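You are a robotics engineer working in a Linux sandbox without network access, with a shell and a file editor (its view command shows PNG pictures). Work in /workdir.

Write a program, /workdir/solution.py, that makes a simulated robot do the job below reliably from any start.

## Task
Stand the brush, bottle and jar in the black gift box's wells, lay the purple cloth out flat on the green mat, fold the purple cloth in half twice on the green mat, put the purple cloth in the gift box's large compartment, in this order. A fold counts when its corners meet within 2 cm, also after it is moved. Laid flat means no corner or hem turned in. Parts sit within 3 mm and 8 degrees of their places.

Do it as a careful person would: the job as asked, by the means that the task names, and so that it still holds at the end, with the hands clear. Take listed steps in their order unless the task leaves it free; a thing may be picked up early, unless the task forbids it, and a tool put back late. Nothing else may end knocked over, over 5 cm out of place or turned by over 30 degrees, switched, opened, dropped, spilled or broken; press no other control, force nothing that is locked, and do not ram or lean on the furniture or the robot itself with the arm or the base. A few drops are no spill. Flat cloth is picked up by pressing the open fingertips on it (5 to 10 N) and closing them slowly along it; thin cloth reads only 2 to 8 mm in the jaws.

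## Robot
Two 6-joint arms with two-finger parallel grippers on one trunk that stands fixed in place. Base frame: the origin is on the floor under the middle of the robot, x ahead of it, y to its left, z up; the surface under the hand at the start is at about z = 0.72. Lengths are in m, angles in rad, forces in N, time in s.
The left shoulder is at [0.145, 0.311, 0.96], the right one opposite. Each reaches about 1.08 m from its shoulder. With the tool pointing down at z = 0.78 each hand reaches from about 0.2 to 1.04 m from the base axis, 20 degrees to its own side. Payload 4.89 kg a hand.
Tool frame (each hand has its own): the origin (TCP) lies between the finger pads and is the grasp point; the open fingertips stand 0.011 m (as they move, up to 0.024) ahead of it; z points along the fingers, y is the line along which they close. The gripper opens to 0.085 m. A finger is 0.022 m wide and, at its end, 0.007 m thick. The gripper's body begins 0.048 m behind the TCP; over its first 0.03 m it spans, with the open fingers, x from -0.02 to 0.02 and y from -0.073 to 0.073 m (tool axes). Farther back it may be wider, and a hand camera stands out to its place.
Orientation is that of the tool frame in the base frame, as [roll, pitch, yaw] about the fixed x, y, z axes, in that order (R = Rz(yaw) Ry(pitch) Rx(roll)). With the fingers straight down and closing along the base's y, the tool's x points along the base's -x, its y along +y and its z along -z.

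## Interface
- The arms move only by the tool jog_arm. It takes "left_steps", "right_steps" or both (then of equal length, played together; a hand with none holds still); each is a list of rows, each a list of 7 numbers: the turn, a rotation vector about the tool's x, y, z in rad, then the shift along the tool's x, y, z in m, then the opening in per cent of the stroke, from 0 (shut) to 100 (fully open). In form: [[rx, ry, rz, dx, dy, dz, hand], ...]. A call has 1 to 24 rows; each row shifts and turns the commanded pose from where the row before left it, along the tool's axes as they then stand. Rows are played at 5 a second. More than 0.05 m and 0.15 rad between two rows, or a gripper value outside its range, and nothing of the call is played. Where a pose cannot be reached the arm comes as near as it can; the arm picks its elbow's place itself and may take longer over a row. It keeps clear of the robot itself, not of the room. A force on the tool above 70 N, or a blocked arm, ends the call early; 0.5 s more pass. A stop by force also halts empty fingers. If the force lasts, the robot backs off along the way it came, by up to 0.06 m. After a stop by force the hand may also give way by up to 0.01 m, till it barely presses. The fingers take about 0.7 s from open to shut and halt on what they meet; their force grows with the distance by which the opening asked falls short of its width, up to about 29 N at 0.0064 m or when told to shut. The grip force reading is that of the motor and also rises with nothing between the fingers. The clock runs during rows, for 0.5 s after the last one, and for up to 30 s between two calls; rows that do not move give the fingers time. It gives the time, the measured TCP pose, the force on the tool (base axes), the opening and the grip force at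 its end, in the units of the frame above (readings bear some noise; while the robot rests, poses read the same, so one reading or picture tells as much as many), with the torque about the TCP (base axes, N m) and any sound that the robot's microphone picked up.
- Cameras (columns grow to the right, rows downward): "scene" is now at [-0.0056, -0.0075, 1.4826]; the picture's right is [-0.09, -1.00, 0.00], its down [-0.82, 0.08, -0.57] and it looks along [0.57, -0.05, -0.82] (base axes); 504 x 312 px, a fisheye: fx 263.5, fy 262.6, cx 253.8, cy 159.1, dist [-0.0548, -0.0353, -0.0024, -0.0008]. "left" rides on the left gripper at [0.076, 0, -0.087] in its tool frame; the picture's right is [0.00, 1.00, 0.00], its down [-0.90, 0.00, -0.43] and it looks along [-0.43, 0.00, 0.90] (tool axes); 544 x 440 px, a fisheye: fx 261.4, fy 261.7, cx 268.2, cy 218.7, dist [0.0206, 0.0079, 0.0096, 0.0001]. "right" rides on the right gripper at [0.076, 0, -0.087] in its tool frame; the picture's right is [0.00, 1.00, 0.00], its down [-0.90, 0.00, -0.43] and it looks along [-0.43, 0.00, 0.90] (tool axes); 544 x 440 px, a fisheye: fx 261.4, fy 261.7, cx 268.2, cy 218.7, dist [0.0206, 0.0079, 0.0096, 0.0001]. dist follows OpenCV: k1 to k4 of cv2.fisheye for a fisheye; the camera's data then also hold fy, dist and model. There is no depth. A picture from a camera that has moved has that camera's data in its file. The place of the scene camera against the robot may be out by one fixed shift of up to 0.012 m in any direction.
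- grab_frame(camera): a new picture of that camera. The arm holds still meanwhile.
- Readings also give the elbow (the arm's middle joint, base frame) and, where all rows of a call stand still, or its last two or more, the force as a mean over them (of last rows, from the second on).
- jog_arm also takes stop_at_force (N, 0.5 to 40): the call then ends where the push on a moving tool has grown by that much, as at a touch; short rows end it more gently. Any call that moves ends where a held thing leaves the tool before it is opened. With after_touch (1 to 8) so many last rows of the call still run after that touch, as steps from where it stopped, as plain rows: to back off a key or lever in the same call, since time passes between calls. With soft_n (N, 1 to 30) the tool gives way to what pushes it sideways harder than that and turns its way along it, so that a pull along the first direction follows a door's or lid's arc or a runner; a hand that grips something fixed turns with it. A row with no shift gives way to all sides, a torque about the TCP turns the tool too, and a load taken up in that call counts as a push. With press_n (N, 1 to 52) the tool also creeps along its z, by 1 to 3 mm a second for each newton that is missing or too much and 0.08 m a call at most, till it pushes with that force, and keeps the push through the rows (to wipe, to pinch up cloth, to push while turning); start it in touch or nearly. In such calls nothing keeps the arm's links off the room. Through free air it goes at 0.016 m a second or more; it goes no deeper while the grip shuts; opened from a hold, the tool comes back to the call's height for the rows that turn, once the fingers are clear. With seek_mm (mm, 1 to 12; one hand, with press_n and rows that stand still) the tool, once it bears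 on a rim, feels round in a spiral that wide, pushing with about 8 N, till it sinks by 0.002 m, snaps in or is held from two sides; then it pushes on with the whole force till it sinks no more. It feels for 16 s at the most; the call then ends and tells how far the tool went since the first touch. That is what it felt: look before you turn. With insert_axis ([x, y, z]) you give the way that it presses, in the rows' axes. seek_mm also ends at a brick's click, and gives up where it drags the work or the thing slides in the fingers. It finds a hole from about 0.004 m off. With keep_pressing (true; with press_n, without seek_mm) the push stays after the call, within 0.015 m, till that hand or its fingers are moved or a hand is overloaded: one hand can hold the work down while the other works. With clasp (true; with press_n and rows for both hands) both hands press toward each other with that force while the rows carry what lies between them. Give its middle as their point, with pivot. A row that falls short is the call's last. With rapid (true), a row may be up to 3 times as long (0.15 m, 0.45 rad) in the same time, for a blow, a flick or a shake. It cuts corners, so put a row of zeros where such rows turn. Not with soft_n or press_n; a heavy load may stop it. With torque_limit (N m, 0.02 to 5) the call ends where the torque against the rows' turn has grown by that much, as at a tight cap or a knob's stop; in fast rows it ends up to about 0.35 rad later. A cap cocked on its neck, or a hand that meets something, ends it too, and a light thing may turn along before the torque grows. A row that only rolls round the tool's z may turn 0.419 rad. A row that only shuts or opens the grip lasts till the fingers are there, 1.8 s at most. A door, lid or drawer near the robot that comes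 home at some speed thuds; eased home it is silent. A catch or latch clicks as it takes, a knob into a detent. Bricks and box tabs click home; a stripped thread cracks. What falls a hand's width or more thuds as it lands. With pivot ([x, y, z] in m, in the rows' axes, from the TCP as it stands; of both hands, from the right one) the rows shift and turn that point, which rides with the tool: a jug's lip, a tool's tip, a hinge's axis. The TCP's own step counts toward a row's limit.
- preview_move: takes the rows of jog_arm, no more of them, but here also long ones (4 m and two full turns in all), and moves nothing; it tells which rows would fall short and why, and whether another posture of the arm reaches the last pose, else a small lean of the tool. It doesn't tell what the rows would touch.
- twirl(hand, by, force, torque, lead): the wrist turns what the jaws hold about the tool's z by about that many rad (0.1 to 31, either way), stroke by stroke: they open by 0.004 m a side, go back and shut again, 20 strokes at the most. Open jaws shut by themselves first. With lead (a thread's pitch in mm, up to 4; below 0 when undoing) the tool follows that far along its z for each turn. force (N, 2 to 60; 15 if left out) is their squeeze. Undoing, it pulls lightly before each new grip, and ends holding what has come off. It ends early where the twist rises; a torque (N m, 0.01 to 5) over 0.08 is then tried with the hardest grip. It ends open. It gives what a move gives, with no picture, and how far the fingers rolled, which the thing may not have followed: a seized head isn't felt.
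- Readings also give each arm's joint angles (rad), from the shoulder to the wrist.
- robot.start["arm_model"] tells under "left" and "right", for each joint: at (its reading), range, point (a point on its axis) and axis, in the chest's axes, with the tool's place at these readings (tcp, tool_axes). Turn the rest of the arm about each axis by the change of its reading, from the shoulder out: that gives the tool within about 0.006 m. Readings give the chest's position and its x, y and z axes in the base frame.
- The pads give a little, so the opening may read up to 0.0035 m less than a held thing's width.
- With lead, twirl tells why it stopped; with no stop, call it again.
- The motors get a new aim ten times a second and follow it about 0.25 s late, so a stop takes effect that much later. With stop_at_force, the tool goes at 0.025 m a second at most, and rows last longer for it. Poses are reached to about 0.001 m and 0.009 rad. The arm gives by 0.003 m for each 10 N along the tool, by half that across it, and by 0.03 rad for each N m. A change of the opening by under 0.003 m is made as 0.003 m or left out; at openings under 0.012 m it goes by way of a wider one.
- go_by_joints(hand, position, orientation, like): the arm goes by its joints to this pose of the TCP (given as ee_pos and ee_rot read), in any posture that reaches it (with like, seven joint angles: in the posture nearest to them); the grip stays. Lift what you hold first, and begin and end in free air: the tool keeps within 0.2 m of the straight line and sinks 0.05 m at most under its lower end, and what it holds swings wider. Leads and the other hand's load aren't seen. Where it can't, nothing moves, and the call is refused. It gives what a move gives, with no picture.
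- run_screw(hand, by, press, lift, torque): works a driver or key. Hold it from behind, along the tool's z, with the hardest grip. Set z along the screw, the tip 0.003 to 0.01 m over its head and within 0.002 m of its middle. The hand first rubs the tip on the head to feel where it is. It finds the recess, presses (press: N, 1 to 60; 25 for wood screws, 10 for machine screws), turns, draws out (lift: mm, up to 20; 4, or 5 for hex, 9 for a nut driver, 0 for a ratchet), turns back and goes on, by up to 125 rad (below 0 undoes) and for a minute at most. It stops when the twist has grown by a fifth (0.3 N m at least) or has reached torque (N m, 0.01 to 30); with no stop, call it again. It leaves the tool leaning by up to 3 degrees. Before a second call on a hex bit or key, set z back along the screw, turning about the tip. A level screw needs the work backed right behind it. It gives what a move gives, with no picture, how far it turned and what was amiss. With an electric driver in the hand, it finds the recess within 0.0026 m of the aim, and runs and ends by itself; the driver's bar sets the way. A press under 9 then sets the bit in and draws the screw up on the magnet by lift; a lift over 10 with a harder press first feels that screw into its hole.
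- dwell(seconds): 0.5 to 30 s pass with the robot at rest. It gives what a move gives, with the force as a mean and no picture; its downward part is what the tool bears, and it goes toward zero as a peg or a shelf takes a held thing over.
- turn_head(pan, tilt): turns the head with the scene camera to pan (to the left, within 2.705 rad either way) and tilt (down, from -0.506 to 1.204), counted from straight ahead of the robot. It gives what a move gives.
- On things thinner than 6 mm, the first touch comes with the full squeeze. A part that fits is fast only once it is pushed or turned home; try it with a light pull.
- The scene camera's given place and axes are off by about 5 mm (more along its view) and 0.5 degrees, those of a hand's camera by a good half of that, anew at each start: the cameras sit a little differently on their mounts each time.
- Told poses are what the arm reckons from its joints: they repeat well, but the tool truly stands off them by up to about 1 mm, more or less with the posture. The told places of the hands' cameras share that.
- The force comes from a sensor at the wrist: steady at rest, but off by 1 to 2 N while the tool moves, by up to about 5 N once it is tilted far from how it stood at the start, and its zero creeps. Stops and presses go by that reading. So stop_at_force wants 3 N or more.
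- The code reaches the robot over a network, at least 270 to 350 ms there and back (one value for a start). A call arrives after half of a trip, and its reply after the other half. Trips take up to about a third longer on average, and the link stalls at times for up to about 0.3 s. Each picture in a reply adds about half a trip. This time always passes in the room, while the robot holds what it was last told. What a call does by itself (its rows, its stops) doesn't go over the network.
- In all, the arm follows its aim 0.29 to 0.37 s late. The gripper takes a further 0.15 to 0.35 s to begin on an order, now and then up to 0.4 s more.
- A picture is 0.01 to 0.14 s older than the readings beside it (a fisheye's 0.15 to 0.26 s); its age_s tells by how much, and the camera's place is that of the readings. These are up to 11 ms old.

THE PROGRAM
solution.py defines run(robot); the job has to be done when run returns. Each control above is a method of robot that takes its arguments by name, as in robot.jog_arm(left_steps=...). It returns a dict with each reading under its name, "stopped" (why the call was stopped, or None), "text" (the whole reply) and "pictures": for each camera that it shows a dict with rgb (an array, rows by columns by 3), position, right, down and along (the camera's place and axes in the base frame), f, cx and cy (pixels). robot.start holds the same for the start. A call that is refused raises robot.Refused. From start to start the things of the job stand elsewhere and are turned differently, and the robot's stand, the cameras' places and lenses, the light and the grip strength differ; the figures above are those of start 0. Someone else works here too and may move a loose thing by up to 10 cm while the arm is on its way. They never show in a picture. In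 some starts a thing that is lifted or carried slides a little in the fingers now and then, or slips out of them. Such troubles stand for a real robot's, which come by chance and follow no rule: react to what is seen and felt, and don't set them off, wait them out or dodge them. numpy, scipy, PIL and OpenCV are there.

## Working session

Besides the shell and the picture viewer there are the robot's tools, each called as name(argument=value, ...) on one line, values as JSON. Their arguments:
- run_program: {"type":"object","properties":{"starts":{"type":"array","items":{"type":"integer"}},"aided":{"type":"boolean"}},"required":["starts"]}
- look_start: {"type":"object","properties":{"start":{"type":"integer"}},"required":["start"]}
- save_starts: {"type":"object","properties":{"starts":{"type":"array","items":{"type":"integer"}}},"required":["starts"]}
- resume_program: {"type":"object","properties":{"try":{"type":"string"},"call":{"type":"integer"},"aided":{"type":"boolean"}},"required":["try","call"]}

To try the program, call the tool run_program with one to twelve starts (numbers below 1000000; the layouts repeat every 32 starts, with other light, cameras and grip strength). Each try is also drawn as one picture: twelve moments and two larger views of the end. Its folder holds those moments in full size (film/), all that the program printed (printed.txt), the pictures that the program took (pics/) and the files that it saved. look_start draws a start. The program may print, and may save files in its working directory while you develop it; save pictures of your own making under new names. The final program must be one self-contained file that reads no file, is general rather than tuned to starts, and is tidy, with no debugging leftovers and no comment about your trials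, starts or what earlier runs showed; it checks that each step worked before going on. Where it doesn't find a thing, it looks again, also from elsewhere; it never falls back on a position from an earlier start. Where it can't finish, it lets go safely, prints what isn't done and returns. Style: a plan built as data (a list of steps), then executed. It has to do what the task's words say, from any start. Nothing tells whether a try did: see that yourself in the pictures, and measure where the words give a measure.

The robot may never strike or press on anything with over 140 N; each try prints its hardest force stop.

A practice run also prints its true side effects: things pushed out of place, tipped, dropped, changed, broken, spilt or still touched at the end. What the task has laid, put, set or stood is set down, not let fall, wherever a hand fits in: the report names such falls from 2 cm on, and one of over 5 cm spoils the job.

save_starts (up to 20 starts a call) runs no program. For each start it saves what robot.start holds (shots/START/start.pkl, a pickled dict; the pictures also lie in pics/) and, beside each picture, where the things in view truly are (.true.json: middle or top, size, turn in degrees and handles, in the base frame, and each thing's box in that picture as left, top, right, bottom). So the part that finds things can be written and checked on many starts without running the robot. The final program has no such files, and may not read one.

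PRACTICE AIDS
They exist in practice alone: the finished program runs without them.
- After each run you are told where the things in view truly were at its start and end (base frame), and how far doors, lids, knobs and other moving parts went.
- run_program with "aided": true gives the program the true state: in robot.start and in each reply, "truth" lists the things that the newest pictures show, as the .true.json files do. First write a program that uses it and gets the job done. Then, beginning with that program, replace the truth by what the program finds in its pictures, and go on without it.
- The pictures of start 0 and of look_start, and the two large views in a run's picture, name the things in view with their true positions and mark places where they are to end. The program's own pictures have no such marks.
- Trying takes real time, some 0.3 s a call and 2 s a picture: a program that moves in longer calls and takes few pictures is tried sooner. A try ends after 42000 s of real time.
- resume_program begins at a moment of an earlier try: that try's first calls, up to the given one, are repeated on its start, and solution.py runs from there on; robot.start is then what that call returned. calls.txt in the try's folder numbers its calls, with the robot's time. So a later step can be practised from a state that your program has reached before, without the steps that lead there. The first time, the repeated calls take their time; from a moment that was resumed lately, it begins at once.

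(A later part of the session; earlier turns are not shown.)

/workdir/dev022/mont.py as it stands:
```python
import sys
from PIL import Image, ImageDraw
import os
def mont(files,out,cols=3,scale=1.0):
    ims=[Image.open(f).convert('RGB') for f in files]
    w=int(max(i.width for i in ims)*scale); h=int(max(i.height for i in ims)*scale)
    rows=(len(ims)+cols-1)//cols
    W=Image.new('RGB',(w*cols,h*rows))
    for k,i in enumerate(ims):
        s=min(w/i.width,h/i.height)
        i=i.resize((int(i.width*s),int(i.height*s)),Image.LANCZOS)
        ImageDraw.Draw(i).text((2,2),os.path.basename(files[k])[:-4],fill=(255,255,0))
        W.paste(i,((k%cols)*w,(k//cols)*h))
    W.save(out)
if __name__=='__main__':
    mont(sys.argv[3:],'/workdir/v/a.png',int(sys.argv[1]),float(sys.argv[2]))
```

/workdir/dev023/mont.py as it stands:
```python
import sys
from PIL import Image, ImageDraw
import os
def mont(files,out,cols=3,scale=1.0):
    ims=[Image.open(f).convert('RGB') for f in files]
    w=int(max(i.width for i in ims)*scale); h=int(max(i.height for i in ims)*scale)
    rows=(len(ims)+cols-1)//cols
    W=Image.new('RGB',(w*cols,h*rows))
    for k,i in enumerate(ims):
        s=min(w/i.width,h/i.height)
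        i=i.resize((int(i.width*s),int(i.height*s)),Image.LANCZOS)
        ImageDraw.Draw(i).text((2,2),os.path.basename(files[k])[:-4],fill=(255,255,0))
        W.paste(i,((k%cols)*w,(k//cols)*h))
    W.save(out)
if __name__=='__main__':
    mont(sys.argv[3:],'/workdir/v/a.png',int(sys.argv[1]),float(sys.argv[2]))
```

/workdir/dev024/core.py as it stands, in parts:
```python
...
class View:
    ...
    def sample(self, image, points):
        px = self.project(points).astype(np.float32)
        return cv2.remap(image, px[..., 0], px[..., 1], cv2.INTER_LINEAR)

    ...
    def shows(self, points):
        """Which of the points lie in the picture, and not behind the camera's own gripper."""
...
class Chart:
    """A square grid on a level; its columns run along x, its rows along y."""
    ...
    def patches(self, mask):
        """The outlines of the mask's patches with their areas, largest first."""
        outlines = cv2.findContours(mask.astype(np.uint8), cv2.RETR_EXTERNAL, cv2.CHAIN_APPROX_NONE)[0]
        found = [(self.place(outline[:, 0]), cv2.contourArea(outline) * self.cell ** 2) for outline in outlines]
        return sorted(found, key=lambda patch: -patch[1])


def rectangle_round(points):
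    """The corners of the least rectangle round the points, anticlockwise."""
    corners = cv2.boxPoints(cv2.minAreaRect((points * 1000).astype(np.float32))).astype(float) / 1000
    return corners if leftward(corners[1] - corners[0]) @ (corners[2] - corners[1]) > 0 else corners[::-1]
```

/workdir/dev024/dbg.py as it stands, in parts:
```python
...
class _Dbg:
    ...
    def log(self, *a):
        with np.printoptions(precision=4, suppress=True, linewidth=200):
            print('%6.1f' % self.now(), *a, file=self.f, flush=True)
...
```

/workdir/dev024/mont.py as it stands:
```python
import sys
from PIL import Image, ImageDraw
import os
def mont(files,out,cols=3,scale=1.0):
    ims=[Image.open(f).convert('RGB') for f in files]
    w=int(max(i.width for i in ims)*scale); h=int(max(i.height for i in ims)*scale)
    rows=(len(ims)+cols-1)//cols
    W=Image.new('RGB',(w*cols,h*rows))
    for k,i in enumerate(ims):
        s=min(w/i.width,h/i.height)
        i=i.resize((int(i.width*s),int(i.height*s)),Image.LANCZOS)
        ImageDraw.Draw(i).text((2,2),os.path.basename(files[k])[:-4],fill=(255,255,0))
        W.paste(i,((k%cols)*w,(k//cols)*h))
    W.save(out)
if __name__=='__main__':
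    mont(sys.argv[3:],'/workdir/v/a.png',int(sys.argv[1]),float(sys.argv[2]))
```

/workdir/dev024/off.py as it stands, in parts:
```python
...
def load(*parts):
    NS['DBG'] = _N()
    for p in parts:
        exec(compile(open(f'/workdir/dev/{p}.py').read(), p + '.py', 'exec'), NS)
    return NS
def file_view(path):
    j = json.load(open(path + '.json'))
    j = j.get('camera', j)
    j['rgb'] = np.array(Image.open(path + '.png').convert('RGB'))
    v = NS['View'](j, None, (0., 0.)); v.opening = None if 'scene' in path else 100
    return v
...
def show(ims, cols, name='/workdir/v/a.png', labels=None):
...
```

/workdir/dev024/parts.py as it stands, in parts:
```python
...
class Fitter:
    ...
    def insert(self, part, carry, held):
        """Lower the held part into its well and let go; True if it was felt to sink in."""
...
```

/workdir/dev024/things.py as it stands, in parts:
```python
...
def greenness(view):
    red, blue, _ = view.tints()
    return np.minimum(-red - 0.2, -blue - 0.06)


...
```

```bash
cd /workdir; sed -n 1,110p dev/things.py; python dev/mont.py 3 1 runs/024_start99/pics/00[468]_scene.png runs/024_start99/pics/02[246]_scene.png
```

```text
# ---------------------------------------------------------------- seeing the mat

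MAT = np.array([0.42, 0.44])     # its depth, and its width toward the gift box
MAT_GREEN = np.array([-0.6, -0.26])


def greenness(view):
    red, blue, _ = view.tints()
    return np.minimum(-red - 0.2, -blue - 0.06)


def mat_corners(views):
    """The mat's corners as the views show them together, or None."""
    chart = Chart((0.6, 0.0), 0.9, 0.004)
    green = np.any([view.shows(chart.points) & (view.sample(greenness(view), chart.points) > 0) for view in views], 0)
    for outline, area in chart.patches(ndimage.binary_opening(ndimage.binary_closing(green), iterations=3))[:1]:
        corners = rectangle_round(outline)
        sides = np.linalg.norm(corners - np.roll(corners, 1, 0), axis=1)
        if area > 0.11 and 0.37 < sides.min() and sides.max() < 0.5:
            return corners
    return None


def colour_cast(views):
    """By how much a camera's red and blue are off, as told by the mat's green in its views."""
    samples = [np.stack(view.tints()[:2], -1)[ndimage.binary_erosion(greenness(view) > 0, iterations=2)] for view in views]
    return tuple(np.clip(np.median(np.vstack(samples + [MAT_GREEN]), 0) - MAT_GREEN, -0.15, 0.15).tolist())


def mount_error(views, centre):
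    """How a hand's camera sits off its told place: what makes the mat's lines fall together in its views."""
    points = Chart(centre, 0.2, 0.002).points
    on_mat = np.array([view.shows(points) & ndimage.binary_erosion(
        ndimage.binary_closing(view.sample(greenness(view), points) > 0, iterations=2), iterations=5) for view in views])
    used = on_mat & (on_mat.sum(0) > 1)
    error = np.zeros(6)
    for blur in (0.005, 0.002, 0.001):
        lines = []
        for view in views:
            light, width = view.tints()[2], blur * view.focal[0] / (view.place[2] - TABLE)
            ridges = cv2.morphologyEx(light, cv2.MORPH_TOPHAT, np.ones((5, 5), np.uint8))
            lines.append(cv2.GaussianBlur(ridges, (0, 0), width))

        def misfit(x):
            layers = np.array([view.remounted(x).sample(image, points) for view, image in zip(views, lines)])
            layers /= (layers * used).sum((1, 2), keepdims=True) / (used.sum((1, 2), keepdims=True) + 1e-9) + 1e-9
            spread = (layers - (layers * used).sum(0) / np.maximum(used.sum(0), 1))[used]
            return np.concatenate([spread, x[:3] / 0.002, x[3:] / 0.004])
        error = refine(misfit, error, np.repeat([0.15 * blur, 0.5 * blur], 3), 6)
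    return error


# ---------------------------------------------------------------- seeing the gift box

# The box's frame lies under its middle; x runs toward the insert with the wells.
BOX = np.array([0.29, 0.2, 0.03])
BOARD = np.array([0.31, 0.34, 0.008])    # the box stands on a board
BOX_WALL, BOX_FLOOR, WELL_FLOOR, INSERT_TOP = 0.003, 0.004, 0.008, 0.016
COMPARTMENT = np.array([-0.045, 0.0, BOX_FLOOR])
LONG_WELL, WIDE_WELL, NARROW_WELL = (0.095, 0.0337), (0.074, -0.06), (0.12, -0.06)


def ring(radius, count=24):
    return radius * heading(np.arange(count) * 2 * np.pi / count).T


def oblong(size, spacing):
    """Points along an oblong's sides, and the outward way at each."""
    points, ways = [], []
    for way in np.array([(1, 0), (0, 1), (-1, 0), (0, -1)]):
        reach = abs(leftward(way) @ size) / 2 - spacing / 2
        for along in np.linspace(-reach, reach, int(2 * reach / spacing) + 1):
            points.append(way * np.asarray(size) / 2 + along * leftward(way))
            ways.append(way)
    return np.array(points), np.array(ways, float)


def box_edges(filled):
    """Points on the box's sharp edges but for those of the filled wells, and the way to the dark side of each."""
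    outer, inner = oblong(BOX[:2] - 0.002, 0.008), oblong(BOX[:2] - 2 * BOX_WALL, 0.008)
    wells = {LONG_WELL: oblong((0.036, 0.102), 0.004), WIDE_WELL: (ring(0.017), ring(1)), NARROW_WELL: (ring(0.015), ring(1))}
    edges = [(outer[0], BOX[2], -outer[1]), (inner[0], BOX[2], inner[1])]
    edges += [(rim + well, INSERT_TOP, -outward) for well, (rim, outward) in wells.items() if well not in filled]
    return np.vstack([at_height(xy, z) for xy, z, _ in edges]), np.vstack([at_height(way, 0) for *_, way in edges])


def box_roughly(view, near, half):
    """Where a dark rim round a pale compartment and a grey insert fits best, and how well."""
    chart = Chart(near, half + 0.19, 0.005, TABLE + 0.027)
    light = view.tints()[2]
    light = np.where(purpleness(view) > 0, np.percentile(light, 90), light)       # the cloth may lie in the compartment
    light = np.where(view.shows(chart.points), view.sample(light.astype(np.float32), chart.points), np.nan)
    light = np.nan_to_num(light, nan=np.nanmedian(light) if np.isfinite(light).any() else 0.0).astype(np.float32)
    light = cv2.GaussianBlur(light, (0, 0), 1.0)
    around = Chart((0, 0), 0.1875, chart.cell).points[..., :2] + chart.cell / 2
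    best = (-1.0, None)
    for yaw in np.radians(np.arange(0, 360, 4)):
        u, v = around @ heading(yaw), around @ leftward(heading(yaw))
        beyond = np.maximum(np.abs(u) - BOX[0] / 2, np.abs(v) - BOX[1] / 2)
        pattern = np.select([beyond > 0.004, beyond > -0.01, u > 0.05], [0.0, -1.0, 0.3], 0.75).astype(np.float32)
        match = cv2.matchTemplate(light, cv2.GaussianBlur(pattern, (0, 0), 1.0), cv2.TM_CCOEFF_NORMED)
        _, score, _, cell = cv2.minMaxLoc(match)
        if score > best[0]:
            centre = chart.place(np.add(cell, len(pattern) // 2))
            best = (score, Frame(at_height(centre, TABLE + BOARD[2]), turned(UP * yaw)))
    return best


def board_edge(views, near):
```

View /workdir/v/a.png

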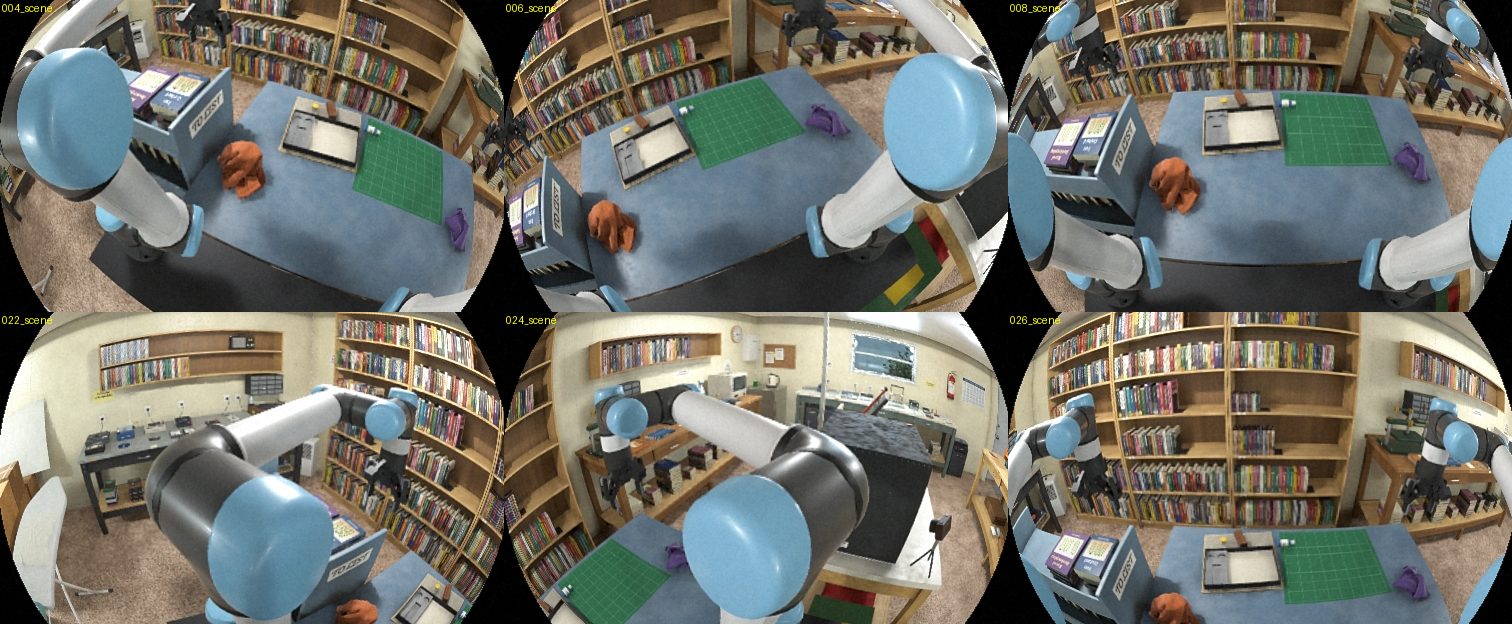

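```bash
cd /workdir; cat dev/off.py; sed -n '/^class View/,/^def refine/p' dev/core.py
```

```text
"""offline helpers"""
import sys, json, pickle, glob, os
sys.path.insert(0, '/workdir/dev')
import numpy as np, cv2
from PIL import Image
NS = {}
class _N:
    def __getattr__(s, k): return lambda *a, **k: None
def load(*parts):
    NS['DBG'] = _N()
    for p in parts:
        exec(compile(open(f'/workdir/dev/{p}.py').read(), p + '.py', 'exec'), NS)
    return NS
def file_view(path):
    j = json.load(open(path + '.json'))
    j = j.get('camera', j)
    j['rgb'] = np.array(Image.open(path + '.png').convert('RGB'))
    v = NS['View'](j, None, (0., 0.)); v.opening = None if 'scene' in path else 100
    return v
def pkl_view(path):
    d = pickle.load(open(path, 'rb'))
    v = NS['View'].__new__(NS['View']); v.__dict__.update(d['view']); v.truth = d['truth']; v.readings = d['readings']
    return v
def show(ims, cols, name='/workdir/v/a.png', labels=None):
    h = max(i.shape[0] for i in ims); w = max(i.shape[1] for i in ims)
    rows = (len(ims) + cols - 1) // cols
    W = np.zeros((rows * h, cols * w, 3), np.uint8)
    for k, i in enumerate(ims):
        if i.ndim == 2: i = np.dstack([i] * 3)
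        i = np.ascontiguousarray(i.astype(np.uint8))
        if labels: cv2.putText(i, str(labels[k]), (2, 11), cv2.FONT_HERSHEY_PLAIN, 0.9, (255, 255, 0), 1)
        W[(k // cols) * h:(k // cols) * h + i.shape[0], (k % cols) * w:(k % cols) * w + i.shape[1]] = i
    cv2.imwrite(name, W[..., ::-1]); print(W.shape)
class View:
    """One fisheye picture with its camera's place."""

    WIDEST = 1.35            # the angle off its axis up to which the lens is described
    tinge = (0.0, 0.0)  # dbg

    def __init__(self, picture, opening, tinge):
        self.rgb = np.ascontiguousarray(picture["rgb"])
        self.place = np.array(picture["position"], float)
        self.axes = np.array([picture["right"], picture["down"], picture["along"]], float).T
        self.focal = np.array([picture["f"], picture.get("fy", picture["f"])], float)
        self.middle = np.array([picture["cx"], picture["cy"]], float)
        self.dist = np.array(picture.get("dist", np.zeros(4)), float)
        self.opening, self.tinge = opening, tinge

    def remounted(self, error):
        """The same view from a camera that sits off by `error` (shift and turn in its own axes)."""
        view = copy.copy(self)
        view.place, view.axes = self.place + self.axes @ error[:3], self.axes @ turned(error[3:])
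        return view

    def _bend(self, t):
        k, s = self.dist, t * t
        return t * (1 + s * (k[0] + s * (k[1] + s * (k[2] + s * k[3]))))

    def project(self, points):
        q = (np.asarray(points, float) - self.place) @ self.axes
        r = np.hypot(q[..., 0], q[..., 1]) + 1e-12
        t = np.minimum(np.arctan2(r, q[..., 2]), self.WIDEST)
        return q[..., :2] * (self._bend(t) / r)[..., None] * self.focal + self.middle

    def cast(self, points, z):
        """Where the points appear on the level z."""
        rays = np.asarray(points, float) - self.place
        return (self.place + rays * ((z - self.place[2]) / np.minimum(rays[..., 2:], -1e-3)))[..., :2]

    def sample(self, image, points):
        px = self.project(points).astype(np.float32)
        return cv2.remap(image, px[..., 0], px[..., 1], cv2.INTER_LINEAR)

    def tints(self):
        """The logarithms of red over green, of blue over green, and of the brightness."""
        red, green, blue = np.log(cv2.GaussianBlur(self.rgb.astype(np.float32), (0, 0), 0.7) + 6).transpose(2, 0, 1)
        return red - green - self.tinge[0], blue - green - self.tinge[1], (red + green + blue) / 3

    def shows(self, points):
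        """Which of the points lie in the picture, and not behind the camera's own gripper."""
        rows, columns = self.rgb.shape[:2]
        px = self.project(points)
        across, down = np.moveaxis((px - self.middle) / self.focal, -1, 0)
        seen = (px > 1).all(-1) & (px < (columns - 2, rows - 2)).all(-1) & (np.hypot(across, down) < 1.03)
        if self.opening is not None:
            across, gap = np.abs(across), self.opening / 0.27
            seen &= (down < 0.05 + 0.7 * self.opening) | (across < gap - 0.02) & (down < 0.52) \
                | (across > gap + 0.14 + 1.2 * np.maximum(down - 0.1, 0)) & (down < 0.3)
        return seen


class Chart:
    """A square grid on a level; its columns run along x, its rows along y."""

    def __init__(self, centre, half, cell, z=TABLE):
        self.cell, self.z = cell, z
        self.size = int(round(2 * half / cell))
        self.origin = np.asarray(centre[:2], float) - half
        self.points = at_height(self.place(np.stack(np.meshgrid(*[np.arange(self.size)] * 2), -1)), z)

    def place(self, cells):
        return self.origin + np.asarray(cells, float) * self.cell

    def cells(self, xy):
        return (np.asarray(xy, float) - self.origin) / self.cell

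    def patches(self, mask):
        """The outlines of the mask's patches with their areas, largest first."""
        outlines = cv2.findContours(mask.astype(np.uint8), cv2.RETR_EXTERNAL, cv2.CHAIN_APPROX_NONE)[0]
        found = [(self.place(outline[:, 0]), cv2.contourArea(outline) * self.cell ** 2) for outline in outlines]
        return sorted(found, key=lambda patch: -patch[1])


def rectangle_round(points):
    """The corners of the least rectangle round the points, anticlockwise."""
    corners = cv2.boxPoints(cv2.minAreaRect((points * 1000).astype(np.float32))).astype(float) / 1000
    return corners if leftward(corners[1] - corners[0]) @ (corners[2] - corners[1]) > 0 else corners[::-1]
```

```bash
cd /workdir; cat > t/m99.py <<'E'
import sys; sys.path.insert(0,'dev')
from off import *
N=load('core','things','sheet'); globals().update(N)
views=[file_view(f'runs/024_start99/pics/00{k}_scene') for k in (4,6,8)]
chart = Chart((0.6, 0.0), 0.9, 0.004)
g=[view.shows(chart.points) & (view.sample(greenness(view), chart.points) > 0) for view in views]
green=np.any(g,0)
m=ndimage.binary_opening(ndimage.binary_closing(green), iterations=3)
for o,a in chart.patches(m)[:3]:
    c=rectangle_round(o); print(a,np.linalg.norm(c-np.roll(c,1,0),axis=1))
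show([x*255 for x in g]+[m*255]+[views[2].sample(views[2].rgb,chart.points)],3)
E
python t/m99.py
```

```text
0.20510399999999998 [0.448 0.684 0.448 0.684]
0.019896 [0.252 0.236 0.252 0.236]
0.007255999999999999 [0.05521578 0.19435941 0.05521578 0.19435941]
(900, 1350, 3)
```

View /workdir/v/a.png

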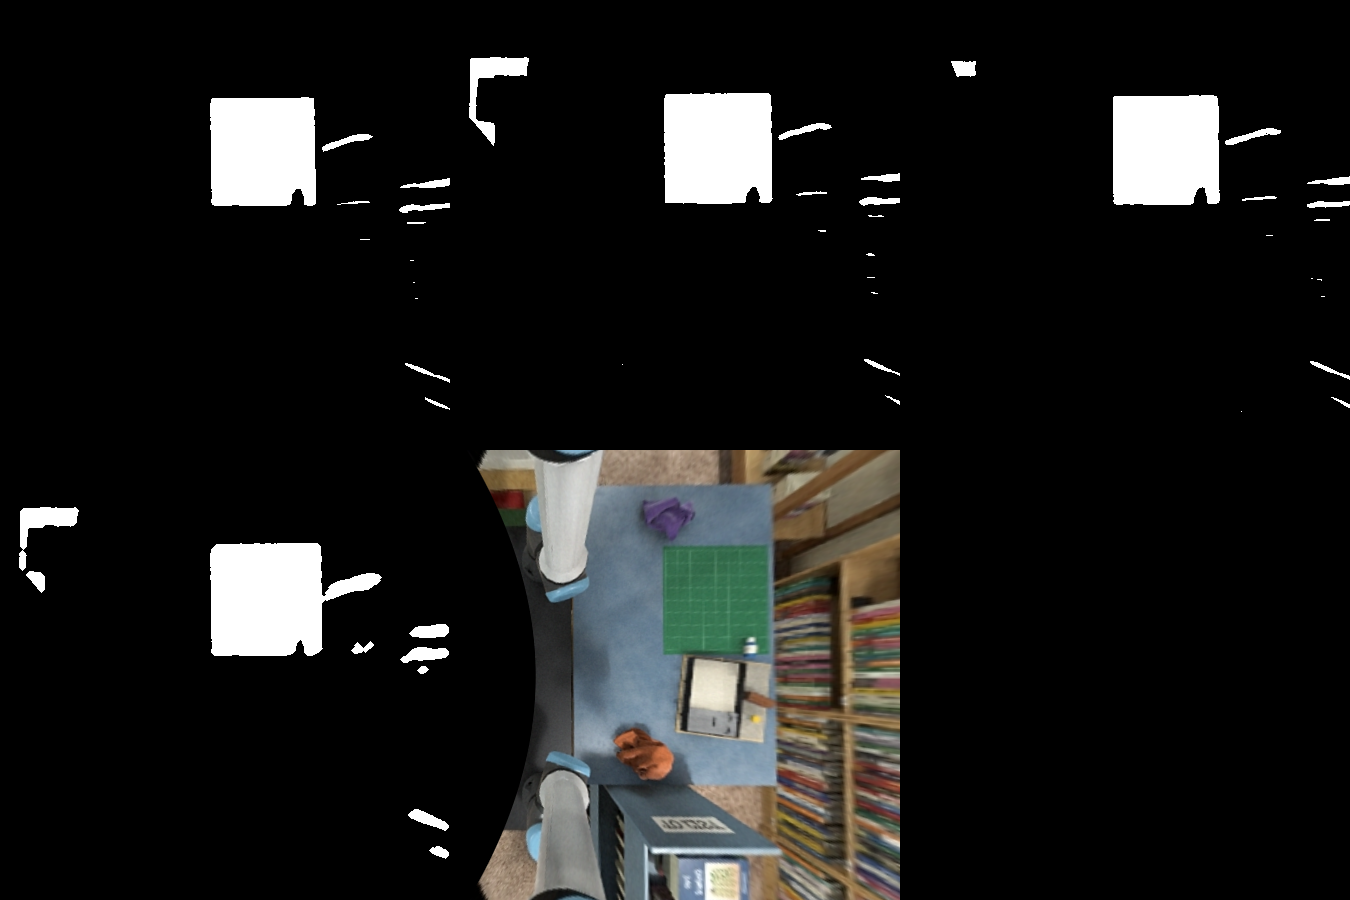

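```bash
cd /workdir; cat > t/hs.py <<'E'
import re,glob,sys,numpy as np
R=[]
for f in sorted(glob.glob('runs/02[345]_start*/log.txt')):
    for l in open(f):
        if 'heights v' in l:
            a=[np.array(x.split(),float) for x in re.findall(r'\[([^\]]*)\]',l)]
            for k in range(4): R.append([x[k] for x in a])
R=np.array(R); print(len(R))
R=R[R[:,3]<19]
for lo,hi in ((0,3),(3,5),(5,7),(7,9),(9,12),(12,16),(16,40)):
    m=(R[:,1]>=lo)&(R[:,1]<hi)
    if m.any(): print('true z',lo,hi,m.sum(),'est h',np.percentile(R[m,0],[5,25,50,75,95]).round(),'est gap',np.percentile(R[m,2],[5,25,50,75,95]).round(),'true gap',np.percentile(R[m,3],[5,50,95]).round(), 'h+gap',np.percentile(R[m,0]+R[m,2],[5,25,50,75,95]).round())
for th in (8,9,10,11,12,13,14):
    s=R[:,0]+R[:,2]>=th
    print(th,[(lo,round(s[(R[:,1]>=lo)&(R[:,1]<hi)].mean(),2)) for lo,hi in ((0,4),(4,7),(7,10),(10,13),(13,40))])
for th in (4,5,6,7,8):
    s=R[:,0]>=th
    print('h',th,[(lo,round(s[(R[:,1]>=lo)&(R[:,1]<hi)].mean(),2)) for lo,hi in ((0,4),(4,7),(7,10),(10,13),(13,40))])
E
python t/hs.py; python t/po.py 022 023 024 2>&1 | tail -45; python t/flat.py 024
```

```text
280
true z 0 3 120 est h [-3. -2.  0.  1.  4.] est gap [ 1.  3.  5.  7. 15.] true gap [-4.  0. 14.] h+gap [-0.  3.  5.  8. 15.]
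true z 3 5 52 est h [-0.  0.  2.  3.  4.] est gap [1. 2. 3. 4. 6.] true gap [-4. -1.  3.] h+gap [2. 4. 4. 7. 9.]
true z 5 7 28 est h [1. 2. 4. 4. 6.] est gap [-1.  1.  5.  6.  9.] true gap [-5.  0.  6.] h+gap [ 2.  4.  8.  9. 14.]
true z 7 9 27 est h [3. 4. 4. 6. 6.] est gap [0. 1. 2. 2. 5.] true gap [-3. -1.  2.] h+gap [4. 5. 7. 7. 9.]
true z 9 12 18 est h [4. 6. 6. 6. 8.] est gap [0. 2. 4. 6. 9.] true gap [-1.  3.  9.] h+gap [ 6.  8. 10. 12. 16.]
true z 12 16 10 est h [ 6.  8. 10. 11. 13.] est gap [ 2.  4.  8.  9. 10.] true gap [ 3.  8. 17.] h+gap [12. 14. 16. 18. 21.]
true z 16 40 10 est h [ 8. 10. 12. 14. 21.] est gap [-2.  2.  6. 10. 12.] true gap [ 0. 10. 18.] h+gap [12. 15. 20. 22. 23.]
8 [(0, np.float64(0.27)), (4, np.float64(0.36)), (7, np.float64(0.34)), (10, np.float64(0.92)), (13, np.float64(1.0))]
9 [(0, np.float64(0.2)), (4, np.float64(0.22)), (7, np.float64(0.2)), (10, np.float64(0.83)), (13, np.float64(1.0))]
10 [(0, np.float64(0.15)), (4, np.float64(0.16)), (7, np.float64(0.2)), (10, np.float64(0.67)), (13, np.float64(1.0))]
11 [(0, np.float64(0.12)), (4, np.float64(0.1)), (7, np.float64(0.06)), (10, np.float64(0.67)), (13, np.float64(1.0))]
12 [(0, np.float64(0.08)), (4, np.float64(0.07)), (7, np.float64(0.06)), (10, np.float64(0.67)), (13, np.float64(0.89))]
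13 [(0, np.float64(0.06)), (4, np.float64(0.05)), (7, np.float64(0.03)), (10, np.float64(0.42)), (13, np.float64(0.89))]
14 [(0, np.float64(0.05)), (4, np.float64(0.03)), (7, np.float64(0.03)), (10, np.float64(0.25)), (13, np.float64(0.83))]
h 4 [(0, np.float64(0.07)), (4, np.float64(0.43)), (7, np.float64(0.94)), (10, np.float64(1.0)), (13, np.float64(1.0))]
h 5 [(0, np.float64(0.03)), (4, np.float64(0.14)), (7, np.float64(0.49)), (10, np.float64(1.0)), (13, np.float64(1.0))]
h 6 [(0, np.float64(0.02)), (4, np.float64(0.05)), (7, np.float64(0.34)), (10, np.float64(1.0)), (13, np.float64(1.0))]
h 7 [(0, np.float64(0.01)), (4, np.float64(0.0)), (7, np.float64(0.09)), (10, np.float64(0.17)), (13, np.float64(1.0))]
h 8 [(0, np.float64(0.01)), (4, np.float64(0.0)), (7, np.float64(0.09)), (10, np.float64(0.08)), (13, np.float64(0.94))]
022 37 0.05 (10, 0.026, 0.0078) hem: in 24 off -1/-2 op 5.2 | spine: in 121 off -0/-1 op 3.2 [130. 132. 127. 129.] FOLDED2 17
022 38 0.05 (10, 0.026, 0.0078) hem: in 19 off -2/-4 op 2.0 | spine: in 114 off 3/1 op 3.2 [132. 120. 118. 133.] FOLDED2 56
022 40 0.05 (10, 0.026, 0.0078) hem: in 25 off 1/-0 op 5.1 | spine: in 117 off 0/-1 op 2.1 [132. 134. 132. 134.] FOLDED2 11
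022 41 0.05 (10, 0.026, 0.0078) hem: in 24 off 4/1 op 9.6 | spine: in 117 off 4/2 op 3.5 [124. 125. 129. 118.] FOLDED2 36
022 43 0.05 (10, 0.026, 0.0078) hem: in 21 off 6/1 op 4.7 | spine: in 115 off 7/2 op 4.3 [128. 128. 124. 127.] FOLDED2 39
022 44 0.05 (10, 0.026, 0.0078) hem: in 28 off -2/-1 op 3.6 | spine: in 123 off 1/2 op 3.6 [132. 133. 131. 123.] FOLDED2 26
022 47 0.05 (10, 0.026, 0.0078) hem: in 23 off -0/1 op 4.0 | spine: in 119 off -1/0 op 3.3 [111. 118. 129. 114.] FOLDED1 [(10,
022 47 0.05 (10, 0.026, 0.0078) hem: in 21 off -3/-1 op 4.3 | spine: in 113 off -5/-4 op 3.6 [123. 101. 111. 119.] FOLDED1 [(10,
022 53 0.05 (10, 0.026, 0.0078) hem: in 24 off -1/-1 op 3.6 | spine: in 118 off -1/-2 op 3.6 [127. 123. 119. 120.] FOLDED2 29
022 83 0.05 (10, 0.026, 0.0078) hem: in 20 off 1/1 op 10.5 | spine: in 114 off -2/-2 op 4.3 [137. 120. 127. 135.] FOLDED1 [(7,
023 67 0.045 (12, 0.026, 0.0084) hem: in 25 off -3/-3 op 2.0 | spine: in 120 off -4/-3 op 2.7 [131. 127. 129. 138.] FOLDED2 104
023 68 0.045 (12, 0.021, 0.0084) hem: in 25 off 0/-1 op 4.0 | spine: in 120 off 0/-1 op 3.2 [134. 121. 126. 136.] FOLDED2 23
023 74 0.045 (12, 0.026, 0.0084) hem: in 23 off -2/-1 op 3.8 | spine: in 117 off -1/0 op 4.9 [130. 131. 130. 140.] FOLDED2 22
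023 77 0.045 (12, 0.021, 0.0084) hem: in 22 off -0/0 op 4.1 | spine: in 118 off -1/-0 op 4.1 [130. 135. 132. 131.] FOLDED2 16
023 95 0.045 (12, 0.026, 0.0084) hem: in 17 off -2/-0 op 10.8 | spine: in 115 off -4/-3 op 2.3 [132. 135. 130. 128.] FOLDED2 180
024 100 0.044 (12, 0.028, 0.0069) hem: in 26 off 0/2 op 2.8 | spine: in 119 off -2/1 op 3.8 [140. 129. 131. 134.] FOLDED1 [(25,
024 100 0.054 (12, 0.032, 0.005) hem: in 26 off -3/1 op 9.5 | spine: in 117 off -5/-1 op 3.2 [128. 124. 120. 123.] FOLDED2 47
024 103 0.048 (12, 0.024, 0.006) hem: in 26 off 1/2 op 4.5 | spine: in 119 off 1/1 op 4.5 [124. 133. 125. 125.] FOLDED2 36
024 106 0.044 (12, 0.028, 0.0069) hem: in 22 off 4/-2 op 6.0 | spine: in 119 off 6/-0 op 3.2 [130. 132. 139. 122.] FOLDED2 25
024 108 0.048 (12, 0.024, 0.006) hem: in 21 off 2/-4 op 4.8 | spine: in 117 off 4/-2 op 4.1 [128. 125. 121. 132.] FOLDED2 21
024 114 0.048 (12, 0.024, 0.006) hem: in 26 off -1/0 op 3.9 | spine: in 121 off -2/-1 op 5.3 [115. 130. 125. 115.] FOLDED2 45
024 121 0.048 (12, 0.024, 0.006) hem: in 27 off -2/1 op 3.6 | spine: in 121 off -3/-1 op 3.1 [131. 127. 130. 121.] FOLDED2 16
024 127 0.044 (12, 0.028, 0.0069) hem: in 24 off 1/1 op 3.2 | spine: in 121 off 2/2 op 4.8 [129. 122. 118. 137.] FOLDED2 26
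024 96 0.048 (12, 0.024, 0.006) hem: in 27 off 1/0 op 2.3 | spine: in 121 off -0/-1 op 4.0 [134. 132. 129. 136.] FOLDED1 [(16,
024 97 0.044 (12, 0.028, 0.0069) hem: in 25 off 6/1 op 3.1 | spine: in 119 off 9/4 op 3.1 [129. 132. 135. 125.] FOLDED2 41
024 99 0.048 (12, 0.024, 0.006) hem: in 24 off 3/1 op 3.8 | spine: in 120 off 3/2 op 5.6 [132. 132. 132. 136.] FOLDED2 16
96 P18 K26 s233 P38 K36 s168 H74 s209 R94(13) i1 R98(6) FLAT@271 F1:2/10 !finglaye F1:16/10 F2:36 F2:48 !fingclot F2:47 F2:50 !fingclot F2:52 F2:78 !purpcomp P28 K20 !armsway
97 P24 K27 s263 H41 s284 H46 s200 H88 s209 R93(18) i1 R94(16) i1 R95(15) i1 R98(7) slide R97(10) FLAT@412 F1:4/25 F2:41 F2:57 !fingclot F2:56 F2:54 !fingclot F2:53 F2:157 !cornmeet
99 P20 K33 s322 H40 s235 R94(21) H94 s208 R97(12) FLAT@220 F1:5/7 F2:16 F2:13 F2:11
100 P21 K37 s195 P24 K28 s298 H40 s196 H75 s217 R95(13) i1 R98(10) FLAT@320 F1:17/5 !finglaye F1:25/9 !finglaye F1:26/8 F2:47 F2:56 !fingclot F2:56 F2:55 F2:55 F2:59 !foldmat P28 K28 s224
103 P18 K45 s280 H44 s191 H77 s219 R97(21) i1 R99(8) R98(6) FLAT@297 F1:11/4 F2:36 !fingclot F2:34 F2:113 !cornmeet P28 K38 s214 H49 s216 P51 K49 s175 H79 s219 !purpfing
106 P19 K28 s247 H43 s273 P45 K37 s168 H43 s200 H59 s208 H80 s221 H81 s211 H79 s223 H81 s207 R98(14) i1 R99(14) slide R98(16) i1 R98(12) R100(16) slide R99(14) FLAT@774 F1:7/26 F2:25 F2:23 F2:24
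108 P26 K27 s180 H57 s192 H74 s196 H72 s214 R99(10) slide R100(7) R99(8) FLAT@336 F1:7/21 F2:21 F2:22 F2:23
112 P30 K31 s220 H35 s255 H42 s208 P42 K32 s242 P25 K36 s285 H33 s268 P35 K33 s237 H56 s236 P55 K37 s293 H37 s259 H47 s286 P46 K40 s326
114 P20 K24 s190 P22 K39 !fingclot H42 s275 H66 s217 H90 s214 H90 s216 R97(8) slide R98(6) FLAT@420 F1:11/8 F2:45 !fingclot F2:46 F2:65 F2:65 F2:174 !cornmeet P27 K28 s162
115 P28 K47 s262 H44 s243 P41 K34 s338 P30 K28 s313 P30 K32 s337 H34 s245 P33 K31 s332 H45 s230 H92 s212 R91(52) i1 R96(32) i1 R95(30) H95 s227 R97(9) slide
121 P21 K31 s247 H42 s222 R96(14) H96 s221 R100(6) R96(21) i1 R98(7) FLAT@293 F1:3/8 F2:16 F2:18 F2:21 F2:18
127 P19 K41 s174 H81 s226 R96(9) FLAT@150 F1:8/5 F2:26 F2:17 F2:14 F2:8
```

```bash
cd /workdir; sed -n '/^class Arms/,$p' dev/arms.py
```

```text
class Arms:
    """Both arms, moved through poses in the base frame."""

    UPPER_ARM, FOREARM = 0.425, 0.3922
    REACH = 0.800            # shoulder to first wrist joint, a little short of a straight elbow
    FOLDED = 0.195           # the same with the elbow bent as far as it goes
    WRIST_SIDE, WRIST_OUT, WRIST_BACK = 0.1333, 0.0997, 0.242
    ROLL = 2.9

    def __init__(self, robot):
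        self.robot = robot
        self.readings = dict(robot.start)
        self.grip = {hand: STROKE for hand in HANDS}
        self.mount = {camera: np.zeros(6) for camera in HANDS + ("scene",)}
        self.tinge = dict.fromkeys(self.mount, (0.0, 0.0))
        chest = np.array(robot.start["chest position"])
        self.shoulder = {hand: chest + robot.start["arm_model"][hand]["point"][0] for hand in HANDS}

    def call(self, control, **arguments):
        try:
            reply = getattr(self.robot, control)(**arguments)
        except self.robot.Refused as refusal:
            raise Trouble(f"{control} was refused: {refusal}") from None
        self.readings.update(reply)
        DBG.note(reply)  # dbg
        return reply

    def look(self, camera):
        picture = self.call("grab_frame", camera=camera)["pictures"][camera]
        view = View(picture, self.opening(camera) if camera in HANDS else None, self.tinge[camera]).remounted(self.mount[camera])
        DBG.saw(self, camera, view)  # dbg
        return view

    def place(self, hand):
        return np.array(self.readings[hand + "_ee_pos"], float)

    def frame(self, hand):
        return Frame(self.place(hand), Rotation.from_euler("xyz", self.readings[hand + "_ee_rot"]).as_matrix())

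    def opening(self, hand):
        return self.readings[hand + "_opening"]

    def squeeze(self, hand):
        return self.readings[hand + "_grasp_force"]

    def pose(self, hand):
        q = pose_of(self.frame(hand))
        roll = self.readings[hand + "_joint angles"][6] * (1 if hand == "left" else -1)
        about = self.posture(hand, q)[0] + roll
        q[3] = about + wrap(q[3] - about)
        return q

    def posture(self, hand, q):
        """The way the arm points with the hand at q, and how far out and up its forearm ends."""
        along = frame_of(q).axes[:, 2]
        wrist = q[:3] - self.WRIST_BACK * along - self.shoulder[hand]
        side = self.WRIST_SIDE * (1 if hand == "left" else -1)
        azimuth = bearing(wrist) + np.arcsin(np.clip(side / length(wrist[:2]), -1, 1))
        joint = wrist - self.WRIST_OUT * unit(np.cross(along, at_height(leftward(heading(azimuth)), 0)))
        return azimuth, np.array([joint[:2] @ heading(azimuth), joint[2]])

    def stretch(self, hand, q):
        """By how much q is too far for the arm."""
        return length(self.posture(hand, q)[1]) - self.REACH

    def cramp(self, hand, q):
        """By how much q is too near for the arm."""
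        return self.FOLDED - length(self.posture(hand, q)[1])

    def links(self, hand, q):
        """Points along the arm, from the shoulder to the wrist, with the hand at q."""
        azimuth, end = self.posture(hand, q)
        span = length(end)
        rise = np.arccos(np.clip((self.UPPER_ARM ** 2 + span ** 2 - self.FOREARM ** 2) / (2 * self.UPPER_ARM * span), -1, 1))
        in_plane = np.linspace(self.UPPER_ARM * heading(bearing(end) + rise), end, 6)
        points = self.shoulder[hand] + in_plane @ np.array([at_height(heading(azimuth), 0), UP])
        aside = at_height(leftward(heading(azimuth)), 0) * self.WRIST_SIDE * (-1 if hand == "left" else 1)
        upper_arm = np.linspace(self.shoulder[hand], points[0], 4) + aside
        return np.vstack([upper_arm, points, points[-1] + aside / 2, points[-1] + aside, frame_of(q)(-UP * self.WRIST_BACK)])

    def clear_of(self, hand, q, opening, points):
        """How far the gripper and the arm keep from the points, with the hand at q."""
        free = clearance(q, opening, points)
        if length(q[4:]) > 0.4:
            free = min(free, np.linalg.norm(self.links(hand, q)[7:, None] - points, axis=2).min() - 0.075)
        return free

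    def apart(self, poses):
        """How much room is left between the two arms with the hands at these poses."""
        gripper = np.array([(0, 0, 0), (0, 0.04, -0.06), (0, -0.04, -0.06), (0.08, 0, -0.1), (0, 0, -0.16)])
        radii = np.append(np.full(13, 0.065), [0.03, 0.04, 0.04, 0.04, 0.055])
        first, second = (np.vstack([self.links(hand, q), frame_of(q)(gripper)]) for hand, q in poses.items())
        return (np.linalg.norm(first[:, None] - second, axis=2) - radii[:, None] - radii).min()

    def azimuth(self, hand, xy):
        return self.posture(hand, pose(xy, TABLE))[0]

    def unwound(self, hand, q, period=2 * np.pi):
        """Of the poses that do the same as q, the one that turns the wrist least."""
        ahead = self.posture(hand, q)[0]
        return shifted(q, yaw=ahead + wrap(q[3] - ahead, period) - q[3])

    def twist(self, hand, q):
        return abs(q[3] - self.posture(hand, q)[0])

    def leaned(self, hand, q, way=None, most=1.2):
        """q, leaning further (outward, or along `way`) just enough to be reached; None if that fails."""
        way = unit(q[:2] - self.shoulder[hand][:2]) if way is None else way

        def excess(lean):
            return self.stretch(hand, q + pose((0, 0), 0, 0, way * lean))
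        if excess(0.0) <= 0:
            return q
        if excess(most) > 0:
            return None
        return q + pose((0, 0), 0, 0, way * optimize.brentq(excess, 0.0, most, xtol=1e-3))

    def drawn_in(self, hand, q):
        """q, drawn toward the shoulder as far as the arm needs to reach it."""
        inward = unit(self.shoulder[hand][:2] - q[:2])
        return next((near for near in (shifted(q, inward * by) for by in np.arange(0, 0.3, 0.01)) if self.stretch(hand, near) <= 0), q)

    def within_reach(self, hand, q):
        """The nearest pose to q that the arm reaches: leaning outward, and drawn in if that is too little."""
        inward = unit(self.shoulder[hand][:2] - q[:2])
        q = q + pose((0, 0), 0, 0, inward * np.clip(self.cramp(hand, q) / self.WRIST_BACK, 0, 0.5))
        most = max(np.interp(q[2] - TABLE, (0.1, 0.18), (0.9, 1.2)) - length(q[4:]), 0.01)
        for step in range(150):
            reached = self.leaned(hand, shifted(q, inward * 0.004 * step), most=most)
            if reached is not None:
                ahead = self.posture(hand, reached)[0]
                return shifted(reached, yaw=np.clip(q[3], ahead - self.ROLL, ahead + self.ROLL) - q[3])
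        return q

    def play(self, paths, **options):
        """Play one (pose, opening) a row for each hand named; returns why it stopped, or None."""
        rows = {hand: [] for hand in paths}
        for hand, path in paths.items():
            before = self.frame(hand)
            for q, opening in path:
                step = before.inverse() * frame_of(q)
                rows[hand].append([*Rotation.from_matrix(step.axes).as_rotvec(), *step.place, 100 * opening / STROKE])
                before = frame_of(q)
        count = len(next(iter(rows.values())))
        for first in range(0, count, 24):
            reply = self.call("jog_arm", **{hand + "_steps": rows[hand][first:first + 24] for hand in rows}, **options)
            for hand in rows:
                self.grip[hand] = paths[hand][min(first + 24, count) - 1][1]
            if reply.get("stopped"):
                "as much as was asked" in reply["stopped"] or DBG.log("stopped", reply["stopped"][:130])  # dbg
                return reply["stopped"]
        return None

    def paths(self, routes, step=0.045):
        """Each hand's poses, row by row and in step with the other, from where it is through its route."""
        def steps(first, last):
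            jumps = last - first
            count = max(np.linalg.norm(jumps[:, :3], axis=1).max() / step, np.linalg.norm(jumps[:, 3:], axis=1).max() / 0.13)
            return np.linspace(first, last, max(int(np.ceil(count - 0.01)), 1) + 1)[1:]

        rows = [np.array([self.pose(hand) for hand in routes])]
        for leg in range(max(len(route) for route in routes.values())):
            for row in steps(rows[-1], np.array([route[min(leg, len(route) - 1)] for route in routes.values()])):
                rows += list(steps(rows[-1], np.array([self.within_reach(hand, q) for hand, q in zip(routes, row)])))
        return dict(zip(routes, map(list, np.swapaxes(rows, 0, 1))))

    def least_gap(self, routes):
        """How near these routes bring the arms to each other, where that is nearer than they are."""
        still, paths = {hand: self.pose(hand) for hand in HANDS}, self.paths(routes)
        gaps = np.array([self.apart({**still, **dict(zip(paths, row))}) for row in zip(*paths.values())])
        return gaps[gaps < gaps[0] - 0.01].min(initial=np.inf)

    def move(self, routes, grips=None, step=0.045, rest=0, **options):
        """Take each hand named through its list of poses; returns why it stopped, or None."""
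        grips, paths = {**self.grip, **(grips or {})}, self.paths(routes, step)
        if self.least_gap(routes) < -0.025:
            raise Stuck("the arms would get in each other's way")
        paths = {hand: path[1:] + [path[-1]] * rest for hand, path in paths.items()}
        stopped = self.play({hand: [(q, grips[hand]) for q in path] for hand, path in paths.items()}, **options)
        if stopped and "left the tool" in stopped:
            raise Slip("it slipped from the fingers")
        shortfall = max(length(self.place(hand) - paths[hand][-1][:3]) for hand in paths)
        if shortfall > 0.006 and not stopped: DBG.log("SHORT", {h: (np.round(self.pose(h), 3), np.round(paths[h][-1], 3)) for h in paths}, self.readings["text"][:200])  # dbg
        if shortfall > 0.02 and "stop_at_force" not in options:
            raise Stuck("an arm was held up on its way")
        return stopped

    def go(self, hand, *route, grip=None, **options):
        return self.move({hand: route}, None if grip is None else {hand: grip}, **options)

    def set_grips(self, grips, rows=2):
        return self.play({hand: [(self.pose(hand), grip)] * rows for hand, grip in grips.items()})

    def raised(self, hand, z):
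        """The hand's pose, lifted to z if it is lower."""
        return shifted(self.pose(hand), z=max(0.0, z - self.place(hand)[2]))
```

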